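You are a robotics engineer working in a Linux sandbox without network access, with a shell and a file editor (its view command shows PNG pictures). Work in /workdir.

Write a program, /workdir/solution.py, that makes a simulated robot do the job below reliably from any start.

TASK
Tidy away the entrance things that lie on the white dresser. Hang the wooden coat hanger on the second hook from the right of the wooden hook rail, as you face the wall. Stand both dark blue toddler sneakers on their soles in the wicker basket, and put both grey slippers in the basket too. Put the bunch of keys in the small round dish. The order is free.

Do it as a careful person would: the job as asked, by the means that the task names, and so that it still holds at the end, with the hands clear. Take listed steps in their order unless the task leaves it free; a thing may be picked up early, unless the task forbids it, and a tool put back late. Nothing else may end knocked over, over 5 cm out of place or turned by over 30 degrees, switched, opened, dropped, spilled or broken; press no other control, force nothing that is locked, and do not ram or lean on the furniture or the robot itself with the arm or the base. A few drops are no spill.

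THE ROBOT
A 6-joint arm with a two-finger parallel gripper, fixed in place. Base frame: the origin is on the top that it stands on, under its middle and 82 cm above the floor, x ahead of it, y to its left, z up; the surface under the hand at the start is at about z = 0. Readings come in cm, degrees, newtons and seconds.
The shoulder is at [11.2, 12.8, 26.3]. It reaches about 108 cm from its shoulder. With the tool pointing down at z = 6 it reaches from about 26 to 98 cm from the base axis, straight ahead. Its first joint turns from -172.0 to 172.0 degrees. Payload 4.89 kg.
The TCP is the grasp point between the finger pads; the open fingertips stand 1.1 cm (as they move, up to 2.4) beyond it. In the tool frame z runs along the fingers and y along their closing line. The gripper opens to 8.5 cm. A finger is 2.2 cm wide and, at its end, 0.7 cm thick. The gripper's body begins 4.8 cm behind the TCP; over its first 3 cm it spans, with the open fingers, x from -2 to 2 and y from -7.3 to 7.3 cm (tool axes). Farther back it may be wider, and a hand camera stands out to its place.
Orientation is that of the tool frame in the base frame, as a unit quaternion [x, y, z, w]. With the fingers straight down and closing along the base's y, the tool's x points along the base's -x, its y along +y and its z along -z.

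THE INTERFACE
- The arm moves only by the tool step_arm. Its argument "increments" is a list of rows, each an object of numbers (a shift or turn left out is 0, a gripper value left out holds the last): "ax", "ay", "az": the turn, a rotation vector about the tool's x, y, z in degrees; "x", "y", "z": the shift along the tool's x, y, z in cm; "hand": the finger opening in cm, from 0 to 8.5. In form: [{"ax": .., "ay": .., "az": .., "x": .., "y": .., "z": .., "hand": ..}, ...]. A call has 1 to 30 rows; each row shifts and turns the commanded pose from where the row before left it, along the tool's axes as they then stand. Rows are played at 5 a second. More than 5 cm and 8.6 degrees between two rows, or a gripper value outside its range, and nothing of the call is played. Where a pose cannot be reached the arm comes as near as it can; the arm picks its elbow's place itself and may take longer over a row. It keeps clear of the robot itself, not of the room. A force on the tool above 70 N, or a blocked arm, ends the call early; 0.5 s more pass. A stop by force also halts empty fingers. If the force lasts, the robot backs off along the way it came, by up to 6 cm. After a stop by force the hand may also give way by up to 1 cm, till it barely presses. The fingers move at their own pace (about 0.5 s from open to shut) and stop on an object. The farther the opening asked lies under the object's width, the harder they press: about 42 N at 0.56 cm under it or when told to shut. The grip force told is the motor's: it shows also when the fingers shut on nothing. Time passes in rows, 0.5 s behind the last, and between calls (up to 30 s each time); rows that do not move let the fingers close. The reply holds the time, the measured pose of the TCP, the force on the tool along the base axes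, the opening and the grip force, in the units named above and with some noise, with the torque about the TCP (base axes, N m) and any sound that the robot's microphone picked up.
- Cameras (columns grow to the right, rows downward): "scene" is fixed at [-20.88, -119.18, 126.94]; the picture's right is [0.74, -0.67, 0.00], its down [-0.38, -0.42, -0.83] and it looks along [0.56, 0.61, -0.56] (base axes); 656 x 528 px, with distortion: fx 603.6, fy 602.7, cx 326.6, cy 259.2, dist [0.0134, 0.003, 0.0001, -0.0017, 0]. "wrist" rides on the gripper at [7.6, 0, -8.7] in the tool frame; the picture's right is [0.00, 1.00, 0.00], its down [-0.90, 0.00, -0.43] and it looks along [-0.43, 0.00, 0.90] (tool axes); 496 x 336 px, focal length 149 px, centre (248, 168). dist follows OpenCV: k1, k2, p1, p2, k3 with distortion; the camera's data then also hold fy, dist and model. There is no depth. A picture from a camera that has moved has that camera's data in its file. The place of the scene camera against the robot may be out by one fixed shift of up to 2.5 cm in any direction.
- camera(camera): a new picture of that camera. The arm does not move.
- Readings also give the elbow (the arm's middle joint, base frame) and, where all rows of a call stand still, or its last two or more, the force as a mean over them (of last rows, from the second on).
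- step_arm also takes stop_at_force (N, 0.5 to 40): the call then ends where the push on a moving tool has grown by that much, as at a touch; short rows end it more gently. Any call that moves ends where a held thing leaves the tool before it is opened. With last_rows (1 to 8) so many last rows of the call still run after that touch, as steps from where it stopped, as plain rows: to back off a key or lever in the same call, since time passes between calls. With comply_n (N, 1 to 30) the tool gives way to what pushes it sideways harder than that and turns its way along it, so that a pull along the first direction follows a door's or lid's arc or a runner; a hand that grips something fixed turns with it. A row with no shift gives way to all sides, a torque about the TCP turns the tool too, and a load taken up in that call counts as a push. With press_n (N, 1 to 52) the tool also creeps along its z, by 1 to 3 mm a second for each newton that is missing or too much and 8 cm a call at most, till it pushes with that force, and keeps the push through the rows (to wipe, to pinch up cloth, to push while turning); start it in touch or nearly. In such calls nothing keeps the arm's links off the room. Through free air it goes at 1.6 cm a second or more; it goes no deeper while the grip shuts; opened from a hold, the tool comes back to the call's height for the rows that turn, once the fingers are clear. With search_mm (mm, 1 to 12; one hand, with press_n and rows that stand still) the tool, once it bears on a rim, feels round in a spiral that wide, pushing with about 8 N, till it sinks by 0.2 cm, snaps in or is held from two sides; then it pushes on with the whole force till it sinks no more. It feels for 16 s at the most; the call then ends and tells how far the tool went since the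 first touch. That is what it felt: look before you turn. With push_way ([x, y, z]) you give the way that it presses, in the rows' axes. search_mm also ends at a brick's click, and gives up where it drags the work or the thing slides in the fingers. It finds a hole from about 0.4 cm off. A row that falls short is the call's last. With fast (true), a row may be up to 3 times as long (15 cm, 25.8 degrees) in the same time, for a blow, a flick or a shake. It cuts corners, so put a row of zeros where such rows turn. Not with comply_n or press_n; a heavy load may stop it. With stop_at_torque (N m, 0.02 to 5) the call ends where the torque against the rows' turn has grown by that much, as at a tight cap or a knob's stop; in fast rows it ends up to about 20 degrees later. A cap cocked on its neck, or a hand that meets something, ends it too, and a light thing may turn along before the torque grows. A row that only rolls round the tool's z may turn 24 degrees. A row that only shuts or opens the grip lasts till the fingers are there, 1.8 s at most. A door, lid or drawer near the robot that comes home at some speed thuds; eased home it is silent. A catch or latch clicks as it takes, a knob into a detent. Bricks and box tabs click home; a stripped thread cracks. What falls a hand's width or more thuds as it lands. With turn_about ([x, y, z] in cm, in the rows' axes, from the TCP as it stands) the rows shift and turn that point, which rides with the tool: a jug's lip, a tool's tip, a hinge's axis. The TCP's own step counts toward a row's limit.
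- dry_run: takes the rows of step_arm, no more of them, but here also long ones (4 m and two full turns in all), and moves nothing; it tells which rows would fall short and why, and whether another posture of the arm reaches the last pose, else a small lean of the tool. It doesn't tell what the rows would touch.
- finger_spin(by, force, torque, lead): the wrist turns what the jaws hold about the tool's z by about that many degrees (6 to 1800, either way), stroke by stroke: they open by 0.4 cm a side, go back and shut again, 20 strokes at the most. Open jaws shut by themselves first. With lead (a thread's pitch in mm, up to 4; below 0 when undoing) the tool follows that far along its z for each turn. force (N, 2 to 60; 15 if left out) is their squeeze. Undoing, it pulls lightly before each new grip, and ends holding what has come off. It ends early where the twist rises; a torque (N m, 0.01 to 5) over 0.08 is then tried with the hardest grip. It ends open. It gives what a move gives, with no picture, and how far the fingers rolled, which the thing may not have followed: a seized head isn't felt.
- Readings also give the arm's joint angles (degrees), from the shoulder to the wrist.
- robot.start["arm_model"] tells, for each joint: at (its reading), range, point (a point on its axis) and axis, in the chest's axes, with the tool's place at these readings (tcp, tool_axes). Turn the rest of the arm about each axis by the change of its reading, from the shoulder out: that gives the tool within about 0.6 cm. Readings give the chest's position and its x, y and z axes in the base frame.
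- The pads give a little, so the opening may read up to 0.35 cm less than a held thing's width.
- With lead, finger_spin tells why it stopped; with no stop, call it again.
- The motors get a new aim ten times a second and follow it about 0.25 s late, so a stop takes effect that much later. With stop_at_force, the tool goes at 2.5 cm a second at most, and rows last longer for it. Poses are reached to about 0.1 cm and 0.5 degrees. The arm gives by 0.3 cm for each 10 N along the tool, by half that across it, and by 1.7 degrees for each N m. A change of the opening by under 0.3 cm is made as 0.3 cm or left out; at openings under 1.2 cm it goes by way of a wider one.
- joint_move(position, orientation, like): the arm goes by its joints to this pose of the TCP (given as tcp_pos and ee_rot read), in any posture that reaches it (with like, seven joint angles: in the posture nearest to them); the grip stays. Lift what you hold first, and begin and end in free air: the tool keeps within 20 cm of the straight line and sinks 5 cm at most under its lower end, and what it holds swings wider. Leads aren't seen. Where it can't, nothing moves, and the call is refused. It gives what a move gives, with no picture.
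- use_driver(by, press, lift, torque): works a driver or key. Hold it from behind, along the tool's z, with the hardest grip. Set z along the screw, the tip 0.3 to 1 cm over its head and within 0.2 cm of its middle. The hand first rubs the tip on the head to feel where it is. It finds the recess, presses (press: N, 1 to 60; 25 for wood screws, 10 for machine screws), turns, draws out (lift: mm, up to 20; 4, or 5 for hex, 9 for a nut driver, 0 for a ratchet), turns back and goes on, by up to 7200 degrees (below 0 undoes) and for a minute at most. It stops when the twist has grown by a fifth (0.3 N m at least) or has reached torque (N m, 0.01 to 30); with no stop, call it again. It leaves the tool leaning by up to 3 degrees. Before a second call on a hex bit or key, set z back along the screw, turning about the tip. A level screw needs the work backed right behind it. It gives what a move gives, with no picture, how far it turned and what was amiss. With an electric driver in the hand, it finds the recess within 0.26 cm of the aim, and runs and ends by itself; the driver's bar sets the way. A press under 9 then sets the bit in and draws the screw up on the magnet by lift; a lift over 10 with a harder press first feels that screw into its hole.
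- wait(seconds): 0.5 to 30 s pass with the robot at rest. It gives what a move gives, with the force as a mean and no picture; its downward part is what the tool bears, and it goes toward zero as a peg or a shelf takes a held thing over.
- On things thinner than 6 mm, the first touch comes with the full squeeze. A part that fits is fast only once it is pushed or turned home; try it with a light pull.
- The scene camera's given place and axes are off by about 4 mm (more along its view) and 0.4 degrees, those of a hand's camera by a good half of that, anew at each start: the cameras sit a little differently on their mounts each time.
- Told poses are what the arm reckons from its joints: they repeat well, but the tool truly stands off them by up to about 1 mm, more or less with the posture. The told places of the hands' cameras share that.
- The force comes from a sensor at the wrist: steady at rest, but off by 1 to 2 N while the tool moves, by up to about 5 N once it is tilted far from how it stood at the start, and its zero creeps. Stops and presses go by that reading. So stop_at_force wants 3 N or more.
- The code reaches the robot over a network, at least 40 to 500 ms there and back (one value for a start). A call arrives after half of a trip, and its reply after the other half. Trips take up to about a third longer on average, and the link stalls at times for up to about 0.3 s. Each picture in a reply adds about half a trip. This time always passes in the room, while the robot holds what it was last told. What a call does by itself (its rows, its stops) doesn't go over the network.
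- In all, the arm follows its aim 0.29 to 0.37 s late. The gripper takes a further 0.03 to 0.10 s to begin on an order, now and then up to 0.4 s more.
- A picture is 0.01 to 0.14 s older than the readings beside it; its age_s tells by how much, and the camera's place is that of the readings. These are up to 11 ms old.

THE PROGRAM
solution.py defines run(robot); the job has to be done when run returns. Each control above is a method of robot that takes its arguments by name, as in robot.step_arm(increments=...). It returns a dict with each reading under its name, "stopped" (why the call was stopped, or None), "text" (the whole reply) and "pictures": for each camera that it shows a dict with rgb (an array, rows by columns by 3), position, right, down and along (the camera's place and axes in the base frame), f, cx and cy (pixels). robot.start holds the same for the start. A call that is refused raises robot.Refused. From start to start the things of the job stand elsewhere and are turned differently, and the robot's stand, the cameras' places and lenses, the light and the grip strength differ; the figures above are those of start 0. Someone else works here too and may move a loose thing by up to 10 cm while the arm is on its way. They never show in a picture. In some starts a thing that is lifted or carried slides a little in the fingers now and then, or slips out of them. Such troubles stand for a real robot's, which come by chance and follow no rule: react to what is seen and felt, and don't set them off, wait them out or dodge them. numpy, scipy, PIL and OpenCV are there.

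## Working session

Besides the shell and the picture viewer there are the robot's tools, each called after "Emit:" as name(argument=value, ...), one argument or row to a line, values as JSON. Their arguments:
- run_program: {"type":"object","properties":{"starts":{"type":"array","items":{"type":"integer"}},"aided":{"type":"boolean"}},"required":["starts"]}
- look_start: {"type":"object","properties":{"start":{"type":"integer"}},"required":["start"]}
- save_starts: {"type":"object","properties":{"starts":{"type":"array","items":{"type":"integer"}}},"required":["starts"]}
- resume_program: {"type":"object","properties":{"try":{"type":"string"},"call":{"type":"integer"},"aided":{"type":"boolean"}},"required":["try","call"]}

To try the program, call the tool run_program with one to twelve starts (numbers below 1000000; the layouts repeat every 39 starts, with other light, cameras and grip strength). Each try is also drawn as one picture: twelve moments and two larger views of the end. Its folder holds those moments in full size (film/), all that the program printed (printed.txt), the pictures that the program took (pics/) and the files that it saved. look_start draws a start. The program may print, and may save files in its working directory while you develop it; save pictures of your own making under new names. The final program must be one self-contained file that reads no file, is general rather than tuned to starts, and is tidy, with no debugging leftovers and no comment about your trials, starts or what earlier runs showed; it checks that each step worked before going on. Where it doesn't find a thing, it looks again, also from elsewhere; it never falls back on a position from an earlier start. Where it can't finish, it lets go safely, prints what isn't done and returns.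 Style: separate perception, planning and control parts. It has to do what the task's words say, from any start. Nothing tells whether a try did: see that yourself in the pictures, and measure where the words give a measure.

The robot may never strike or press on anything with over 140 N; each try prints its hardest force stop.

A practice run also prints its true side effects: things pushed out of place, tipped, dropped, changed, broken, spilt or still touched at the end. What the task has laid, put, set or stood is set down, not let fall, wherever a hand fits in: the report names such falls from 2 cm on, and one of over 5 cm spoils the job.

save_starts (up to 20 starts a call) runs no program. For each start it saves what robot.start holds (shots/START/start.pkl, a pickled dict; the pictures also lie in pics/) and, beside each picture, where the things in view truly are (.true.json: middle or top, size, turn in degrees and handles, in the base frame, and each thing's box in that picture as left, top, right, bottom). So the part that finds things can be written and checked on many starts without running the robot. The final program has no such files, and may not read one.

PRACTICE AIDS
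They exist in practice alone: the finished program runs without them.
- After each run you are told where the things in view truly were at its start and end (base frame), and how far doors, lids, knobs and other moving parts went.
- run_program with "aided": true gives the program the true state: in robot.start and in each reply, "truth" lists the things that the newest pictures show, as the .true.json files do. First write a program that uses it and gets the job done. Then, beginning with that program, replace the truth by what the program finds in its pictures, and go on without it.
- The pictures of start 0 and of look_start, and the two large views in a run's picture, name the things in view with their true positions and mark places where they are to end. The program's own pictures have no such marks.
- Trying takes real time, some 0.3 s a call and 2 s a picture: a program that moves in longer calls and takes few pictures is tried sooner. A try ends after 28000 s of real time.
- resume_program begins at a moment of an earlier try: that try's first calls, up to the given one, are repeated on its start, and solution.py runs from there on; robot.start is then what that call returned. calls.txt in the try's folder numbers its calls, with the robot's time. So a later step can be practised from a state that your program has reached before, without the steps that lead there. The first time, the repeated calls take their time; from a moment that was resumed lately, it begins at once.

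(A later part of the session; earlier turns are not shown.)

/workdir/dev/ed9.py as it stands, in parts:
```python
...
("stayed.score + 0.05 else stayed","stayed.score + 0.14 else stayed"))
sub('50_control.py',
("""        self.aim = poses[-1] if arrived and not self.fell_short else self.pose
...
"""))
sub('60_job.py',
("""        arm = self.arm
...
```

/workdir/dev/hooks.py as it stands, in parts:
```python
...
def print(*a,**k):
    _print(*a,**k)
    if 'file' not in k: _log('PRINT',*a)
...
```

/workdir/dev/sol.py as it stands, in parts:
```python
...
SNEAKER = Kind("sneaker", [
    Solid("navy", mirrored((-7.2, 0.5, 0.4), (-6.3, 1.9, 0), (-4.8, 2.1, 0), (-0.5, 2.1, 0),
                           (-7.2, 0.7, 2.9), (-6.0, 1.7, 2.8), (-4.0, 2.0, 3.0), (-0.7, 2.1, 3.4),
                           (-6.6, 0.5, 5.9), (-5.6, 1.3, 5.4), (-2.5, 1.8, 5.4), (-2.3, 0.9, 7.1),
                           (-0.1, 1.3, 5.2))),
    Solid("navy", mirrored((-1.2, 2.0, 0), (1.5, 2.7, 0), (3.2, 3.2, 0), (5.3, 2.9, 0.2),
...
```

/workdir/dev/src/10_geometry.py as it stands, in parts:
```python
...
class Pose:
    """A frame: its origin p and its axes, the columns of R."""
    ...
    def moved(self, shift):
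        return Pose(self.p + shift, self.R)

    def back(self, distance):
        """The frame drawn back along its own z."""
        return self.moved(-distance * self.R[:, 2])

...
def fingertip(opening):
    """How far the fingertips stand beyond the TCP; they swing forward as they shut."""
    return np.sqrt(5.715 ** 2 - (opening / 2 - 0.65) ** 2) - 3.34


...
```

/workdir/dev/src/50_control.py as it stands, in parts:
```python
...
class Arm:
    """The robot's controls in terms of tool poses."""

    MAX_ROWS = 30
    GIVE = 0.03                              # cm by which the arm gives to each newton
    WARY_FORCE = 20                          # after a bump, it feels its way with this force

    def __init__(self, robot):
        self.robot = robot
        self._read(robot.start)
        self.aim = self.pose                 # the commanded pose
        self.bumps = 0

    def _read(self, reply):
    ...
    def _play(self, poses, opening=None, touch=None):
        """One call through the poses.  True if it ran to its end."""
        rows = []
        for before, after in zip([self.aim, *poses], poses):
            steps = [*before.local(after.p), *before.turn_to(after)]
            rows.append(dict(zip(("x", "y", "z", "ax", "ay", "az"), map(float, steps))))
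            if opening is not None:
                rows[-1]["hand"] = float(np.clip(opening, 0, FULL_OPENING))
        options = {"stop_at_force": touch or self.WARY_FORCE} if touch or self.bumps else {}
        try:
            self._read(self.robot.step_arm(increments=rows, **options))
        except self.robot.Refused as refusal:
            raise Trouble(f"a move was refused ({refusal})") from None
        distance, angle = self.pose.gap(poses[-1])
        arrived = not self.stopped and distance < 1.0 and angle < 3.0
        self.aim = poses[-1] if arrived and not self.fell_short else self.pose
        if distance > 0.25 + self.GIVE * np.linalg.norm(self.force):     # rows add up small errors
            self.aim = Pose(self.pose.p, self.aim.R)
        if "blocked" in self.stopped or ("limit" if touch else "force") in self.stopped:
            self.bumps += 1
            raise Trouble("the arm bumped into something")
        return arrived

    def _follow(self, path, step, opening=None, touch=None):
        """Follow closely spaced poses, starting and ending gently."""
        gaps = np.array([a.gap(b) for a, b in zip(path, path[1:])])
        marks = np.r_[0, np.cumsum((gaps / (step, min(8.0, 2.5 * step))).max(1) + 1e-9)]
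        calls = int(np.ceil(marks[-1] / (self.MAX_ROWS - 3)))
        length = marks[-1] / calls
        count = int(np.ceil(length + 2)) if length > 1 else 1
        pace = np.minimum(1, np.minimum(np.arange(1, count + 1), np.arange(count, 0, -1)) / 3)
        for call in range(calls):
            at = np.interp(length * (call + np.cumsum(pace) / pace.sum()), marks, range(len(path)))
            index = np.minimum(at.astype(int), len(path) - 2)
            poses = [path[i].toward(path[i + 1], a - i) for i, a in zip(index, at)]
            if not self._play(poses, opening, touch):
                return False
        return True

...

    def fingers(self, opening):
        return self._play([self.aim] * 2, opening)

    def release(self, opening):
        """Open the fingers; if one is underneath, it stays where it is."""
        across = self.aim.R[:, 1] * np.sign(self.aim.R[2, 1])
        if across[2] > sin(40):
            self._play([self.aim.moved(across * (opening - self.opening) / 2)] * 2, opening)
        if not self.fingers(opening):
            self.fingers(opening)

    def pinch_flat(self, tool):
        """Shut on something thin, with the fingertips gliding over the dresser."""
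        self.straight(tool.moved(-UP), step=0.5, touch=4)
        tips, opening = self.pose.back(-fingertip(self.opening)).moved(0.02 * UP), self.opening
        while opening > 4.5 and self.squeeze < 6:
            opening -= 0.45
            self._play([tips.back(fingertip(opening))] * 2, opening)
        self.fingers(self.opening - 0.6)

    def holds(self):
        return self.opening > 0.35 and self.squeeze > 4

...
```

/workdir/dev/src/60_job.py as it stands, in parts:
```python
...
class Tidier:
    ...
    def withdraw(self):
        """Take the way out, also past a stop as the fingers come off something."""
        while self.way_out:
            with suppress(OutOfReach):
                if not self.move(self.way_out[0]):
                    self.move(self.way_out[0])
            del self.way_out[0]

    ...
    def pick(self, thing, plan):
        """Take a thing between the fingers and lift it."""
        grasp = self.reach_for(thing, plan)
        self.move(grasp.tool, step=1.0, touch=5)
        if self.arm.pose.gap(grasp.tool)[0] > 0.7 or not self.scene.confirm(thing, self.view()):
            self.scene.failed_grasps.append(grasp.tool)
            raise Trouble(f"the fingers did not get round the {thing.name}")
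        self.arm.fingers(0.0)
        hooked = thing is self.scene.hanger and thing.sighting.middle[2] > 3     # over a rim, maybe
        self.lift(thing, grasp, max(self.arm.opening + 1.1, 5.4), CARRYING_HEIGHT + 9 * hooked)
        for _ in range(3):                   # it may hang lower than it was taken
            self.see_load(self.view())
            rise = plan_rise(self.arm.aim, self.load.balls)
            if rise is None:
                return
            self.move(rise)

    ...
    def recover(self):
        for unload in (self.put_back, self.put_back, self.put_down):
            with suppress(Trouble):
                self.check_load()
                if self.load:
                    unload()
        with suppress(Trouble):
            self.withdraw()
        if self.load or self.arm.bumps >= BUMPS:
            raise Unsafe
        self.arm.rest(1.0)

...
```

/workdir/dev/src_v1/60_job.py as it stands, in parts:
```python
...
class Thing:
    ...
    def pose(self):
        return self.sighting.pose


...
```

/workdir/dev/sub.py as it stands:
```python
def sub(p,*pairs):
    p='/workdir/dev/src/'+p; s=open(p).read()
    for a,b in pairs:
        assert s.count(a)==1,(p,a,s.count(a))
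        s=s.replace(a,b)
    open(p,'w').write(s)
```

Emit:
resume_program(
  try="041_start227",
  call=66,
  aided=true,
)

```text
start 227: the program ran to its end; ended at 184 s after 32 calls; force stops 0; side effects: toddler navy right is still touched; picture: runs/043_start227/film.png
truly, at the start (base frame, cm): wooden hanger middle [91.0, -19.4, 0.7], turned -45.0 degrees; fourth hook rail hook top [76.6, 7.4, 66.8], turned -45.0 degrees; right toddler sneaker middle [35.9, 1.7, 3.6], turned 130.0 degrees; basket top [61.5, 2.1, 0.8], turned -45.0 degrees; left toddler sneaker middle [25.1, -20.2, 3.6], turned -77.0 degrees; left kids slipper middle [37.4, -35.3, 2.3], turned 111.0 degrees; right kids slipper middle [55.1, -24.7, 2.2], turned 12.0 degrees; bunch of keys middle [60.8, -56.0, 0.3], turned 30.0 degrees; key dish top [76.5, -67.6, 0.8], turned 21.0 degrees
truly, at the end (base frame, cm): wooden hanger middle [91.0, -19.4, 0.7], turned -45.0 degrees; fourth hook rail hook top [76.6, 7.4, 66.8], turned -45.0 degrees; right toddler sneaker middle [35.6, 0.9, 3.9], turned 127.0 degrees; left toddler sneaker middle [25.1, -20.2, 3.6], turned -77.0 degrees; left kids slipper middle [68.7, -6.2, 3.1], turned 42.0 degrees; right kids slipper middle [53.0, 9.5, 3.0], turned 51.0 degrees; bunch of keys middle [60.8, -56.0, 0.3], turned 30.0 degrees; key dish top [76.5, -67.6, 0.8], turned 21.0 degrees; folding umbrella middle [29.2, 12.5, 2.6], turned 45.0 degrees; mitten middle [20.9, 18.5, 0.9], its own corners (two of the hem, then the upper outer ends) [[18.5, 8.3, 1.0], [10.9, 22.6, 1.0], [27.9, 29.6, 0.9], [33.3, 24.3, 1.0]], the middle of its top edge [28.6, 28.9, 1.5], 100% lying open; hat basket middle [61.5, 2.1, 6.5], turned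 -45.0 degrees; wallet middle [53.4, 28.0, 0.9], turned -35.0 degrees; lint roller middle [40.9, 32.4, 2.6], turned 45.0 degrees; woolly hat middle [28.6, 44.2, 0.9], its own corners (two of the hem, then the upper outer ends) [[38.6, 45.8, 1.0], [30.1, 54.3, 1.0], [14.3, 44.9, 0.8], [29.3, 29.9, 1.0]], the middle of its top edge [21.8, 37.4, 0.5], 100% lying open
5.0 0 {} [35.98, 0.11, 4.08] 5.07 0.2 [2.5, -0.7, 1.4] None
0 -0.3 {'stop_at_force': 20} [35.98, -0.03, 4.36] 4.35 22.3 [0.8, -1.0, 1.3] None
0 0 {} [35.97, -0.02, 4.36] 4.35 22.0 [1.0, -1.3, 1.5] None
0 0 {} [35.97, -0.02, 4.36] 4.35 21.4 [0.6, -1.2, 1.7] None
7.8 0.3 {} [36.03, 0.07, 4.06] 7.81 0.0 [0.5, -1.1, -0.5] None
7.8 0 {} [36.03, 0.07, 4.07] 7.81 0.0 [0.7, -1.1, -0.1] None
0 0 {'stop_at_force': 20} [36.16, 0.03, 4.33] 4.35 23.8 [4.9, 0.4, 3.6] stopped in row 1: the force on the tool changed by as much as was asked; the commanded pose now lies on the row's line, as far along as the tool got
0 -0.3 {} [36.03, -0.04, 4.34] 4.35 22.5 [0.7, -0.5, -0.4] None
0 0 {} [36.06, -0.01, 4.42] 4.35 22.6 [0.6, -0.8, -0.5] None
7.8 0.3 {} [36.08, 0.09, 4.16] 7.88 0.1 [-0.4, -1.3, 0.0] None
7.8 0 {} [36.08, 0.08, 4.16] 7.88 0.0 [0.0, -1.5, -0.1] None
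0 0 {'stop_at_force': 20} [36.08, 0.05, 4.34] 4.45 23.0 [-2.2, 0.3, 10.3] None
0 -0.3 {} [36.07, 0.02, 4.45] 4.41 22.2 [0.8, -0.8, -0.8] None
0 0 {} [36.07, 0.02, 4.45] 4.41 21.8 [0.6, -0.8, -1.2] None
7.8 0.3 {} [36.07, 0.04, 4.11] 7.81 0.2 [0.5, -0.4, 0.3] None
7.8 0 {} [36.07, 0.04, 4.11] 7.81 0.0 [0.6, -0.7, 0.4] None
5.0 0 {} [36.08, 0.04, 4.13] 5.04 0.9 [1.3, -0.4, 0.7] None
0 0 {'stop_at_force': 20} [36.06, 0.01, 4.26] 4.48 23.2 [-2.7, -1.3, 10.4] None
0 -0.3 {} [36.02, -0.06, 4.4] 4.45 21.8 [0.4, -1.1, -0.6] None
0 0 {} [36.03, -0.06, 4.41] 4.45 22.2 [0.2, -1.0, -0.1] None
7.8 0.3 {} [36.04, 0.12, 4.17] 7.85 0.1 [0.3, -0.6, 0.3] None
7.8 0 {} [36.04, 0.12, 4.17] 7.85 0.1 [0.4, -0.4, 0.2] None
5.0 0 {} [36.04, 0.11, 4.17] 5.04 0.1 [0.5, -0.5, 0.3] None
0 0 {'stop_at_force': 20} [36.06, -0.0, 4.35] 4.48 22.8 [1.2, -1.4, -0.6] stopped in row 2: the force on the tool changed by as much as was asked; the commanded pose now lies on the row's line, as far along as the tool got
0 -0.3 {} [36.0, -0.09, 4.55] 4.48 22.2 [-0.1, -0.9, -0.4] None
0 0 {} [36.01, -0.1, 4.56] 4.48 23.4 [0.2, -0.7, -0.7] None
7.8 0.3 {} [36.08, -0.02, 4.37] 7.81 0.0 [-0.1, -0.8, -0.1] None
7.8 0 {} [36.07, -0.02, 4.37] 7.81 0.1 [0.1, -1.0, 0.1] None
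5.0 0 {} [36.05, -0.01, 4.26] 5.0 0.0 [0.3, -0.8, -0.3] None
0 0 {'stop_at_force': 20} [36.01, 0.03, 4.38] 4.52 23.0 [0.9, -1.5, 3.1] None
0 -0.3 {} [36.01, -0.03, 4.52] 4.48 23.0 [0.8, -1.4, -0.1] None
0 0 {} [36.03, -0.05, 4.55] 4.48 22.7 [0.8, -1.1, 0.0] None
```

```bash
cd /workdir/dev; cp -r src src_v6b; cat > e.py <<'E'
from sub import sub
sub('50_control.py',
('''    WARY_FORCE = 20  ''','''    WARY_FORCE = 30  '''),
('''        options = {"stop_at_force": touch or self.WARY_FORCE} if touch or self.bumps else {}
''','''        options = {"stop_at_force": touch} if touch else {}
'''),
('''            self.aim = Pose(self.pose.p, self.aim.R)
        if "blocked"''','''            self.aim = Pose(self.pose.p, self.aim.R)
        return arrived

    def _drive(self, poses, opening=None, touch=None):
        """One call that moves the arm.  Any stop by force, other than a touch, is a bump."""
        arrived = self._play(poses, opening, touch or (self.WARY_FORCE if self.bumps else None))
        if "blocked"'''),
('''            if not self._play(poses, opening, touch):''','''            if not self._drive(poses, opening, touch):'''),
('''    def fingers(self, opening):
        return self._play([self.aim] * 2, opening)
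''','''    def fingers(self, opening):
        """Move the fingers alone, and go on if a jolt stops them."""
        if not self._play([self.aim] * 2, opening):
            self._play([self.aim] * 2, opening)

    def grip(self):
        """Shut the fingers in two stages, so that they do not strike a shoe at speed."""
        self.fingers(5.0)
        self.fingers(0.0)
'''),
('''            self._play([self.aim.moved(across * (opening - self.opening) / 2)] * 2, opening)
        if not self.fingers(opening):
            self.fingers(opening)
''','''            self._drive([self.aim.moved(across * (opening - self.opening) / 2)] * 2, opening)
        self.fingers(opening)
'''),
('''            self._play([tips.back(fingertip(opening))] * 2, opening)''','''            self._drive([tips.back(fingertip(opening))] * 2, opening)'''),
)
sub('60_job.py',
('''        self.arm.fingers(0.0)
        hooked''','''        self.arm.grip()
        hooked'''),
('''        with suppress(Trouble):
            self.withdraw()
        if self.load or''','''        with suppress(Trouble):
            if self.arm.holds() and not self.load:               # a grip has been broken off
                self.arm.release(self.arm.opening + 1.5)
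            self.withdraw()
        if self.load or'''),
)
E
python3 e.py; sh build.sh debug; sed -n 30,75p src/50_control.py; cat sub.py
```

```text
        self.opening = float(reply["gripper_width"])
        self.squeeze = float(reply["gripper_force"])
        self.force = np.array(reply["contact_force"], float)
        self.stopped = reply["stopped"] or ""
        self.fell_short = "out of reach" in reply["text"]

    def _play(self, poses, opening=None, touch=None):
        """One call through the poses.  True if it ran to its end."""
        rows = []
        for before, after in zip([self.aim, *poses], poses):
            steps = [*before.local(after.p), *before.turn_to(after)]
            rows.append(dict(zip(("x", "y", "z", "ax", "ay", "az"), map(float, steps))))
            if opening is not None:
                rows[-1]["hand"] = float(np.clip(opening, 0, FULL_OPENING))
        options = {"stop_at_force": touch} if touch else {}
        try:
            self._read(self.robot.step_arm(increments=rows, **options))
        except self.robot.Refused as refusal:
            raise Trouble(f"a move was refused ({refusal})") from None
        distance, angle = self.pose.gap(poses[-1])
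        arrived = not self.stopped and distance < 1.0 and angle < 3.0
        self.aim = poses[-1] if arrived and not self.fell_short else self.pose
        if distance > 0.25 + self.GIVE * np.linalg.norm(self.force):     # rows add up small errors
            self.aim = Pose(self.pose.p, self.aim.R)
        return arrived

    def _drive(self, poses, opening=None, touch=None):
        """One call that moves the arm.  Any stop by force, other than a touch, is a bump."""
        arrived = self._play(poses, opening, touch or (self.WARY_FORCE if self.bumps else None))
        if "blocked" in self.stopped or ("limit" if touch else "force") in self.stopped:
            self.bumps += 1
            raise Trouble("the arm bumped into something")
        return arrived

    def _follow(self, path, step, opening=None, touch=None):
        """Follow closely spaced poses, starting and ending gently."""
        gaps = np.array([a.gap(b) for a, b in zip(path, path[1:])])
        marks = np.r_[0, np.cumsum((gaps / (step, min(8.0, 2.5 * step))).max(1) + 1e-9)]
        calls = int(np.ceil(marks[-1] / (self.MAX_ROWS - 3)))
        length = marks[-1] / calls
        count = int(np.ceil(length + 2)) if length > 1 else 1
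        pace = np.minimum(1, np.minimum(np.arange(1, count + 1), np.arange(count, 0, -1)) / 3)
        for call in range(calls):
            at = np.interp(length * (call + np.cumsum(pace) / pace.sum()), marks, range(len(path)))
            index = np.minimum(at.astype(int), len(path) - 2)
            poses = [path[i].toward(path[i + 1], a - i) for i, a in zip(index, at)]
def sub(p,*pairs):
    p='/workdir/dev/src/'+p; s=open(p).read()
    for a,b in pairs:
        assert s.count(a)==1,(p,a,s.count(a))
        s=s.replace(a,b)
    open(p,'w').write(s)
```

Emit:
run_program(
  starts=[227,32,29,20,25,37],
  aided=true,
)

```text
start 227: the program ran to its end; ended at 376 s after 177 calls; force stops 0; side effects: none; picture: runs/044_start227/film.png
truly, at the start (base frame, cm): wooden hanger middle [91.0, -19.4, 0.7], turned -45.0 degrees; fourth hook rail hook top [76.6, 7.4, 66.8], turned -45.0 degrees; right toddler sneaker middle [35.9, 1.7, 3.6], turned 130.0 degrees; basket top [61.5, 2.1, 0.8], turned -45.0 degrees; left toddler sneaker middle [25.1, -20.2, 3.6], turned -77.0 degrees; left kids slipper middle [37.4, -35.3, 2.3], turned 111.0 degrees; right kids slipper middle [55.1, -24.7, 2.2], turned 12.0 degrees; bunch of keys middle [60.8, -56.0, 0.3], turned 30.0 degrees; key dish top [76.5, -67.6, 0.8], turned 21.0 degrees
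truly, at the end (base frame, cm): wooden hanger middle [77.4, 8.1, 55.3], turned -45.0 degrees; fourth hook rail hook top [76.6, 7.4, 66.8], turned -45.0 degrees; right toddler sneaker middle [63.0, -0.8, 4.4], turned 42.0 degrees; basket top [61.5, 2.1, 0.8], turned -45.0 degrees; left toddler sneaker middle [57.7, 5.5, 4.4], turned -145.0 degrees; left kids slipper middle [68.6, -6.1, 3.1], turned 42.0 degrees; right kids slipper middle [53.0, 9.8, 3.0], turned 49.0 degrees; bunch of keys middle [76.6, -67.7, 1.4], turned -155.0 degrees; key dish top [76.5, -67.6, 0.8], turned 20.0 degrees; hat basket middle [61.5, 2.1, 6.5], turned -45.0 degrees; folding umbrella middle [29.2, 12.5, 2.6], turned 45.0 degrees; wallet middle [53.4, 28.0, 0.9], turned -35.0 degrees
truly, parts that move: key cabinet door turns from 0 (shut) to 105 (open) degrees: 0 at the start, 0 to 0 on the way, 0 at the end; top right hall dresser drawer slides from 0 (shut) to 633 (open) mm: 0 at the start, 0 to 0 on the way, 0 at the end
Everything is tidied away.

start 32: the program ran to its end; ended at 385 s after 192 calls; force stops 1, the hardest at 70 N; side effects: none; picture: runs/044_start32/film.png
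truly, at the start (base frame, cm): wooden hanger middle [91.0, -19.4, 0.7], turned -45.0 degrees; fourth hook rail hook top [76.6, 7.4, 66.8], turned -45.0 degrees; right toddler sneaker middle [35.9, 1.7, 3.6], turned 130.0 degrees; basket top [61.5, 2.1, 0.8], turned -45.0 degrees; left toddler sneaker middle [25.1, -20.2, 3.6], turned -77.0 degrees; left kids slipper middle [37.4, -35.3, 2.3], turned 111.0 degrees; right kids slipper middle [55.1, -24.7, 2.2], turned 12.0 degrees; bunch of keys middle [60.8, -56.0, 0.3], turned 30.0 degrees; key dish top [76.5, -67.6, 0.8], turned 21.0 degrees
truly, at the end (base frame, cm): wooden hanger middle [77.8, 8.3, 55.3], turned -38.0 degrees; fourth hook rail hook top [76.6, 7.4, 66.8], turned -45.0 degrees; right toddler sneaker middle [58.1, 4.4, 4.4], turned 48.0 degrees; basket top [61.5, 2.1, 0.8], turned -45.0 degrees; left toddler sneaker middle [63.3, 0.5, 4.4], turned -142.0 degrees; left kids slipper middle [53.2, 10.1, 3.1], turned 46.0 degrees; right kids slipper middle [69.2, -5.4, 3.0], turned 50.0 degrees; bunch of keys middle [77.0, -68.5, 1.5], turned -135.0 degrees; key dish top [76.5, -67.6, 0.8], turned 21.0 degrees; hat basket middle [61.5, 2.1, 6.5], turned -45.0 degrees; folding umbrella middle [29.2, 12.5, 2.6], turned 45.0 degrees; wallet middle [53.4, 28.0, 0.9], turned -35.0 degrees
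truly, parts that move: key cabinet door turns from 0 (shut) to 105 (open) degrees: 0 at the start, 0 to 0 on the way, 0 at the end; top right hall dresser drawer slides from 0 (shut) to 633 (open) mm: 0 at the start, 0 to 0 on the way, 0 at the end
Trouble: the fingers did not get round the slipper.
Trouble: the sneaker slipped out of the fingers.
Everything is tidied away.

start 29: the program ran to its end; ended at 399 s after 182 calls; force stops 0; side effects: none; picture: runs/044_start29/film.png
truly, at the start (base frame, cm): wooden hanger middle [98.1, -26.4, 0.7], turned -45.0 degrees; fourth hook rail hook top [83.7, 0.3, 66.8], turned -45.0 degrees; right toddler sneaker middle [38.9, -14.2, 3.6], turned 134.0 degrees; basket top [68.6, -4.9, 0.8], turned -45.0 degrees; left toddler sneaker middle [26.3, -20.4, 3.6], turned -107.0 degrees; left kids slipper middle [52.8, -24.4, 2.3], turned -122.0 degrees; right kids slipper middle [62.8, -38.2, 2.2], turned -30.0 degrees; bunch of keys middle [79.7, -66.5, 0.3], turned 113.0 degrees; key dish top [69.0, -57.5, 0.8], turned -117.0 degrees
truly, at the end (base frame, cm): wooden hanger middle [84.8, 1.3, 55.3], turned -45.0 degrees; fourth hook rail hook top [83.7, 0.3, 66.8], turned -45.0 degrees; right toddler sneaker middle [65.5, -2.4, 4.4], turned 44.0 degrees; basket top [68.6, -4.9, 0.8], turned -45.0 degrees; left toddler sneaker middle [70.0, -7.7, 4.4], turned -138.0 degrees; left kids slipper middle [76.0, -13.3, 3.1], turned -132.0 degrees; right kids slipper middle [59.9, 2.8, 3.0], turned 47.0 degrees; bunch of keys middle [68.9, -57.7, 1.5], turned 106.0 degrees; key dish top [69.0, -57.5, 0.8], turned -117.0 degrees; hat basket middle [68.6, -4.9, 6.5], turned -45.0 degrees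; folding umbrella middle [36.3, 5.5, 2.6], turned 45.0 degrees; wallet middle [60.4, 20.9, 0.9], turned -35.0 degrees
truly, parts that move: key cabinet door turns from 0 (shut) to 105 (open) degrees: 0 at the start, 0 to 0 on the way, 0 at the end; top right hall dresser drawer slides from 0 (shut) to 633 (open) mm: 0 at the start, 0 to 0 on the way, 0 at the end; middle right hall dresser drawer slides from 0 (shut) to 633 (open) mm: 0 at the start, 0 to 0 on the way, 0 at the end
Everything is tidied away.

start 20: the program ran to its end; ended at 380 s after 183 calls; force stops 0; side effects: none; picture: runs/044_start20/film.png
truly, at the start (base frame, cm): wooden hanger middle [105.2, -33.5, 0.7], turned -45.0 degrees; fourth hook rail hook top [90.8, -6.8, 66.8], turned -45.0 degrees; right toddler sneaker middle [26.2, -19.8, 3.6], turned 77.0 degrees; basket top [75.7, -12.0, 0.8], turned -45.0 degrees; left toddler sneaker middle [37.1, -31.4, 3.6], turned -171.0 degrees; left kids slipper middle [54.2, -33.8, 2.3], turned 37.0 degrees; right kids slipper middle [73.1, -41.5, 2.2], turned 73.0 degrees; bunch of keys middle [92.4, -45.8, 0.3], turned -18.0 degrees; key dish top [68.8, -63.0, 0.8], turned -157.0 degrees
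truly, at the end (base frame, cm): wooden hanger middle [91.6, -6.0, 55.3], turned -36.0 degrees; fourth hook rail hook top [90.8, -6.8, 66.8], turned -45.0 degrees; right toddler sneaker middle [72.4, -8.6, 4.4], turned 45.0 degrees; basket top [74.9, -11.4, 0.8], turned -46.0 degrees; left toddler sneaker middle [77.0, -14.1, 4.4], turned -139.0 degrees; left kids slipper middle [67.0, -3.6, 3.1], turned 44.0 degrees; right kids slipper middle [82.3, -19.5, 3.0], turned 45.0 degrees; bunch of keys middle [68.9, -62.9, 1.4], turned -17.0 degrees; key dish top [68.8, -63.0, 0.8], turned -157.0 degrees; hat basket middle [74.9, -11.4, 6.5], turned -46.0 degrees; folding umbrella middle [43.3, -1.6, 2.6], turned 45.0 degrees; wallet middle [67.5, 13.8, 0.9], turned -35.0 degrees
truly, parts that move: key cabinet door turns from 0 (shut) to 105 (open) degrees: 0 at the start, 0 to 0 on the way, 0 at the end; top right hall dresser drawer slides from 0 (shut) to 633 (open) mm: 0 at the start, 0 to 0 on the way, 0 at the end; middle right hall dresser drawer slides from 0 (shut) to 633 (open) mm: 0 at the start, 0 to 0 on the way, 0 at the end
Everything is tidied away.

start 25: the program ran to its end; ended at 485 s after 224 calls; force stops 0; side effects: none; picture: runs/044_start25/film.png
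truly, at the start (base frame, cm): wooden hanger middle [105.2, -33.5, 0.7], turned -45.0 degrees; fourth hook rail hook top [90.8, -6.8, 66.8], turned -45.0 degrees; right toddler sneaker middle [27.5, -19.5, 3.6], turned 144.0 degrees; basket top [75.7, -12.0, 0.8], turned -45.0 degrees; left toddler sneaker middle [53.0, -27.8, 3.6], turned -139.0 degrees; left kids slipper middle [50.1, -48.0, 2.3], turned 165.0 degrees; right kids slipper middle [68.5, -49.3, 2.2], turned 132.0 degrees; bunch of keys middle [90.0, -52.9, 0.3], turned 8.0 degrees; key dish top [74.1, -79.0, 0.8], turned 139.0 degrees
truly, at the end (base frame, cm): wooden hanger middle [91.6, -6.2, 55.5], turned -43.0 degrees; fourth hook rail hook top [90.8, -6.8, 66.8], turned -45.0 degrees; right toddler sneaker middle [73.0, -9.3, 4.4], turned -136.0 degrees; basket top [75.5, -11.8, 0.8], turned -45.0 degrees; left toddler sneaker middle [78.2, -14.4, 4.4], turned -134.0 degrees; left kids slipper middle [67.9, -3.8, 3.1], turned -138.0 degrees; right kids slipper middle [83.2, -19.9, 3.0], turned 49.0 degrees; bunch of keys middle [74.2, -79.1, 1.5], turned -132.0 degrees; key dish top [73.7, -79.0, 0.8], turned 139.0 degrees; hat basket middle [75.5, -11.8, 6.5], turned -45.0 degrees; folding umbrella middle [43.3, -1.6, 2.6], turned 45.0 degrees; wallet middle [67.5, 13.8, 0.9], turned -35.0 degrees; lint roller middle [55.0, 18.3, 2.6], turned 45.0 degrees
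truly, parts that move: top right hall dresser drawer slides from 0 (shut) to 633 (open) mm: 0 at the start, 0 to 0 on the way, 0 at the end; middle right hall dresser drawer slides from 0 (shut) to 633 (open) mm: 0 at the start, 0 to 0 on the way, 0 at the end; key cabinet door turns from 0 (shut) to 105 (open) degrees: 0 at the start, 0 to 0 on the way, 0 at the end
Trouble: the hanger slipped out of the fingers.
Everything is tidied away.

start 37: the program ran to its end; ended at 410 s after 183 calls; force stops 0; side effects: none; picture: runs/044_start37/film.png
truly, at the start (base frame, cm): wooden hanger middle [105.0, -30.5, 0.7], turned -49.0 degrees; fourth hook rail hook top [83.7, 0.3, 66.8], turned -45.0 degrees; right toddler sneaker middle [52.6, -20.2, 3.6], turned 17.0 degrees; basket top [68.6, -4.9, 0.8], turned -45.0 degrees; left toddler sneaker middle [27.7, -21.7, 3.6], turned 138.0 degrees; left kids slipper middle [45.9, -41.2, 2.3], turned 35.0 degrees; right kids slipper middle [65.9, -35.6, 2.2], turned -135.0 degrees; bunch of keys middle [83.5, -41.5, 0.3], turned 95.0 degrees; key dish top [65.2, -66.9, 0.8], turned -106.0 degrees
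truly, at the end (base frame, cm): wooden hanger middle [84.4, 0.9, 55.3], turned -41.0 degrees; fourth hook rail hook top [83.7, 0.3, 66.8], turned -45.0 degrees; right toddler sneaker middle [70.9, -7.5, 4.4], turned 46.0 degrees; basket top [68.6, -4.9, 0.8], turned -45.0 degrees; left toddler sneaker middle [64.9, -2.2, 4.4], turned -137.0 degrees; left kids slipper middle [60.0, 2.6, 3.1], turned 45.0 degrees; right kids slipper middle [75.8, -12.6, 3.0], turned -131.0 degrees; bunch of keys middle [65.0, -66.8, 1.4], turned 98.0 degrees; key dish top [65.2, -66.8, 0.8], turned -107.0 degrees; hat basket middle [68.6, -4.9, 6.5], turned -45.0 degrees; folding umbrella middle [36.3, 5.5, 2.6], turned 45.0 degrees; wallet middle [60.4, 20.9, 0.9], turned -35.0 degrees
truly, parts that move: key cabinet door turns from 0 (shut) to 105 (open) degrees: 0 at the start, 0 to 0 on the way, 0 at the end; top right hall dresser drawer slides from 0 (shut) to 633 (open) mm: 0 at the start, 0 to 0 on the way, 0 at the end; middle right hall dresser drawer slides from 0 (shut) to 633 (open) mm: 0 at the start, 0 to 0 on the way, 0 at the end
Trouble: the fingers did not get round the slipper.
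Everything is tidied away.
```

```bash
cd /workdir; grep -h "STOP\|PRINT\|heard\|plan_shoe_grasp" runs/044_start32/log.txt | cut -c1-250; echo; grep -h "STOP\|PRINT\|heard\|plan_shoe_grasp" runs/044_start37/log.txt | cut -c1-250
```

```text
[20] plan_shoe_grasp [ 53.5 -25.1   3.6] q [-42  33 118 151  90 126] tilt 0 open 7.2 slide None (0.0s) reach_for<pick<stow_shoe<work_on
[25] STOP stopped in row 10: the force on the tool changed by as much as was asked; the commanded po straight<move<pick<stow_shoe [ 53.7 -25.2   4.5] [0.4 0.4 0.4] [-42  32   0 118 150  90 125]
[25] PRINT Trouble: the fingers did not get round the slipper.
[32] plan_shoe_grasp [ 47.7 -29.6   3.6] q [-51  31 123 153  90 126] tilt 0 open 7.2 slide None (0.0s) reach_for<pick<stow_shoe<work_on
[47] STOP stopped in row 14: the force on the tool changed by as much as was asked; the commanded po straight<move<set_down<stow_shoe [67.8 -6.   4.7] [0.6 0.3 0.3] [-15  38   0 112 165  97 116]
[53] plan_shoe_grasp [ 37.8 -36.7   3.6] q [-65  29 127 156  90   3] tilt 0 open 7.2 slide None (0.0s) reach_for<pick<stow_shoe<work_on
[68] STOP stopped in row 14: the force on the tool changed by as much as was asked; the commanded po straight<move<set_down<stow_shoe [52.8  8.6  4.8] [0.1 0.6 1. ] [-11  28   0 121 135  81 122]
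[74] plan_shoe_grasp [35.9  0.   4.1] q [-43  14 157 160  73   2] tilt 20 open 7.8 slide None (0.5s) reach_for<pick<stow_shoe<work_on
[82] STOP stopped in row 1: the force on the tool passed its limit at 70 N (the readings are from af fingers<grip<pick<stow_shoe [36.  -0.3  4.6] [ 0.7 -0.9  1.3] [-43  13   0 157 160  74   5]
[84] STOP stopped in row 10: the held thing left the tool; the commanded pose is now the measured on straight<move<withdraw<lift [35.9 -0.2 19.6] [1.1 0.2 0.5] [-44 -24   0 146 112  73   4]
[84] heard: thud straight<move<withdraw<lift
[84] PRINT Trouble: the sneaker slipped out of the fingers.
[90] plan_shoe_grasp [36.3 -1.4  4. ] q [-38  14 153 157  80  10] tilt 14 open 7.8 slide None (0.5s) reach_for<pick<stow_shoe<work_on
[105] STOP stopped in row 13: the force on the tool changed by as much as was asked; the commanded po straight<move<set_down<stow_shoe [57.   3.1  4.8] [ 1.  -0.2  1.3] [-16  30   0 132 174  82 113]
[109] plan_shoe_grasp [ 26.3 -18.6   4. ] q [ -58   17  153  163  105 -155] tilt 16 open 7.8 slide None (0.1s) reach_for<pick<stow_shoe<work_on
[125] STOP stopped in row 12: the force on the tool changed by as much as was asked; the commanded po straight<move<set_down<stow_shoe [65.2  0.5  5.7] [0.1 0.5 2.3] [-16  38   0  99 122  82 -61]
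[150] STOP stopped in row 10: the force on the tool changed by as much as was asked; the commanded po straight<move<thread_hanger<hang_hanger [78.3 -1.2 54.9] [ 5.6  2.4 -0.2] [-32  24   0  92 180  14  96]
[165] STOP stopped in row 7: the force on the tool changed by as much as was asked; the commanded pos straight<pinch_flat<pick_keys<put_keys_in_dish [ 60.8 -55.9   1.2] [1.  0.1 2. ] [-56  58   0  70 127  89   2]
[192] PRINT Everything is tidied away.

[20] plan_shoe_grasp [ 66.9 -34.6   3.6] q [-41  47  88 135  90 -86] tilt 0 open 7.2 slide None (0.0s) reach_for<pick<stow_shoe<work_on
[35] STOP stopped in row 14: the force on the tool changed by as much as was asked; the commanded po straight<move<set_down<stow_shoe [ 76.2 -11.    4.8] [ 0.9 -0.3  0.8] [-18  45   0  94 149  96 -62]
[41] plan_shoe_grasp [ 44.5 -42.1   3.6] q [-61  35 113 148  90  84] tilt 0 open 7.2 slide None (0.0s) reach_for<pick<stow_shoe<work_on
[47] PRINT Trouble: the fingers did not get round the slipper.
[54] plan_shoe_grasp [ 47.4 -50.5   3.6] q [-62  42  98 140  90 100] tilt 0 open 7.2 slide None (0.0s) reach_for<pick<stow_shoe<work_on
[69] STOP stopped in row 13: the force on the tool changed by as much as was asked; the commanded po straight<move<set_down<stow_shoe [59.7  1.2  4.8] [-0.3 -0.3 -0.7] [-17  34   0 109 129  82 118]
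[75] plan_shoe_grasp [ 28.8 -22.9   4. ] q [-70  17 153 170  90 -28] tilt 0 open 7.2 slide None (0.0s) reach_for<pick<stow_shoe<work_on
[90] STOP stopped in row 13: the force on the tool changed by as much as was asked; the commanded po straight<move<set_down<stow_shoe [66.6 -0.9  4.9] [0.1 0.  0.3] [-14  37   0 106 143  90 -59]
[94] plan_shoe_grasp [ 50.9 -20.7   4. ] q [-40  29 125 154  90 126] tilt 0 open 7.2 slide None (0.0s) reach_for<pick<stow_shoe<work_on
[109] STOP stopped in row 13: the force on the tool changed by as much as was asked; the commanded po straight<move<set_down<stow_shoe [69.8 -9.   5. ] [-0.2  0.1  1.2] [-20  40   0  99 139  90 115]
[141] STOP stopped in row 3: the force on the tool changed by as much as was asked; the commanded pos straight<move<thread_hanger<hang_hanger [76.1  1.2 54.5] [ 0.5 -2.2  1.3] [ -28   20    0  102  206   32 -127]
[157] STOP stopped in row 7: the force on the tool changed by as much as was asked; the commanded pos straight<pinch_flat<pick_keys<put_keys_in_dish [ 83.4 -41.6   1.2] [ 0.6 -0.1  0.8] [-37  72   0  38 109  90 -42]
[183] PRINT Everything is tidied away.
```

```bash
cd /workdir; cat > solution.py <<'E'
import numpy as np
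def run(robot):
    def go(o,z=0,**k):
        r=robot.step_arm(increments=[{'hand':o,'z':z/2}]*2,**k)
        print(o,z,r['tcp_pos'],r['gripper_width'],r['gripper_force'],r['contact_force'],(r['stopped'] or '')[:50])
    for i in range(3):
        for o in (5.0,4.5,4.1,3.7,0): go(o,stop_at_force=30)
        go(7.8)
        print()
E
```

```text
(no output)
```

Emit:
resume_program(
  try="044_start32",
  call=80,
  aided=true,
)

```text
start 32: the program ran to its end; ended at 184 s after 18 calls; force stops 0; side effects: none; picture: runs/045_start32/film.png
truly, at the start (base frame, cm): wooden hanger middle [91.0, -19.4, 0.7], turned -45.0 degrees; fourth hook rail hook top [76.6, 7.4, 66.8], turned -45.0 degrees; right toddler sneaker middle [35.9, 1.7, 3.6], turned 130.0 degrees; basket top [61.5, 2.1, 0.8], turned -45.0 degrees; left toddler sneaker middle [25.1, -20.2, 3.6], turned -77.0 degrees; left kids slipper middle [37.4, -35.3, 2.3], turned 111.0 degrees; right kids slipper middle [55.1, -24.7, 2.2], turned 12.0 degrees; bunch of keys middle [60.8, -56.0, 0.3], turned 30.0 degrees; key dish top [76.5, -67.6, 0.8], turned 21.0 degrees
truly, at the end (base frame, cm): wooden hanger middle [91.0, -19.4, 0.7], turned -45.0 degrees; fourth hook rail hook top [76.6, 7.4, 66.8], turned -45.0 degrees; right toddler sneaker middle [35.2, 1.0, 3.6], turned 126.0 degrees; left toddler sneaker middle [25.1, -20.2, 3.6], turned -77.0 degrees; left kids slipper middle [53.2, 10.1, 3.1], turned 46.0 degrees; right kids slipper middle [69.2, -5.4, 3.0], turned 50.0 degrees; bunch of keys middle [60.8, -56.0, 0.3], turned 30.0 degrees; key dish top [76.5, -67.6, 0.8], turned 21.0 degrees; folding umbrella middle [29.2, 12.5, 2.6], turned 45.0 degrees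; mitten middle [20.9, 18.5, 0.9], its own corners (two of the hem, then the upper outer ends) [[18.5, 8.3, 1.0], [10.9, 22.6, 1.0], [27.9, 29.6, 0.9], [33.3, 24.3, 1.0]], the middle of its top edge [28.6, 28.9, 1.5], 100% lying open; hat basket middle [61.5, 2.1, 6.5], turned -45.0 degrees; wallet middle [53.4, 28.0, 0.9], turned -35.0 degrees; lint roller middle [40.9, 32.4, 2.6], turned 45.0 degrees; woolly hat middle [28.6, 44.2, 0.9], its own corners (two of the hem, then the upper outer ends) [[38.6, 45.8, 1.0], [30.1, 54.3, 1.0], [14.3, 44.9, 0.8], [29.3, 29.9, 1.0]], the middle of its top edge [21.8, 37.4, 0.5], 100% lying open
truly, parts that move: key cabinet door turns from 0 (shut) to 105 (open) degrees: 0 at the start, 0 to 0 on the way, 0 at the end; top right hall dresser drawer slides from 0 (shut) to 633 (open) mm: 0 at the start, 0 to 0 on the way, 0 at the end
5.0 0 [35.94, -0.2, 4.09] 5.0 0.3 [0.9, 0.4, 1.5] 
4.5 0 [35.96, -0.21, 4.24] 4.72 6.3 [0.8, 0.5, 8.6] 
4.1 0 [35.97, -0.21, 4.24] 4.72 23.1 [1.0, 1.4, 5.0] 
3.7 0 [35.95, -0.24, 4.26] 4.72 40.9 [1.6, 1.4, 6.9] 
0 0 [35.95, -0.25, 4.27] 4.72 40.2 [1.1, 1.3, 4.8] 
7.8 0 [35.89, -0.31, 4.33] 7.79 0.1 [1.1, 0.5, 0.8] 

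5.0 0 [35.89, -0.31, 4.33] 5.0 0.1 [1.3, 0.6, 0.8] 
4.5 0 [35.94, -0.31, 4.42] 4.72 5.6 [2.3, 0.4, 3.6] 
4.1 0 [35.93, -0.33, 4.43] 4.72 22.2 [-0.1, 0.2, 8.4] 
3.7 0 [35.93, -0.33, 4.44] 4.72 41.1 [1.1, 1.0, 6.3] 
0 0 [35.93, -0.33, 4.44] 4.72 41.1 [1.3, 0.5, 5.4] 
7.8 0 [35.87, -0.36, 4.49] 7.79 0.1 [1.4, 0.4, 0.9] 

5.0 0 [35.87, -0.36, 4.49] 5.0 0.0 [1.2, 0.4, 0.9] 
4.5 0 [35.88, -0.36, 4.53] 4.64 3.8 [2.1, 0.7, 2.8] 
4.1 0 [35.86, -0.38, 4.54] 4.68 18.7 [-0.4, 0.2, 7.4] 
3.7 0 [35.86, -0.39, 4.57] 4.68 41.2 [1.1, 0.9, 5.7] 
0 0 [35.86, -0.4, 4.57] 4.64 40.9 [1.2, 1.2, 5.6] 
7.8 0 [35.83, -0.41, 4.63] 7.88 0.1 [1.2, 0.3, 0.6]
```

```bash
cd /workdir/dev; cat > e.py <<'E'
from sub import sub
sub('50_control.py',
('''    def grip(self):
        """Shut the fingers in two stages, so that they do not strike a shoe at speed."""
        self.fingers(5.0)
        self.fingers(0.0)
''','''    def close_in(self):
        """Shut step by step on something stiff, which would be jolted at full speed."""
        for opening in np.arange(self.opening - 0.5, 3.4, -0.5):
            if self.squeeze < 15:
                self.fingers(opening)
'''))
sub('60_job.py',
('''        self.arm.grip()
''','''        if thing.sighting.kind is SNEAKER:
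            self.arm.close_in()
        self.arm.fingers(0.0)
'''))
E
python3 e.py; sh build.sh debug
```

```text
(no output)
```

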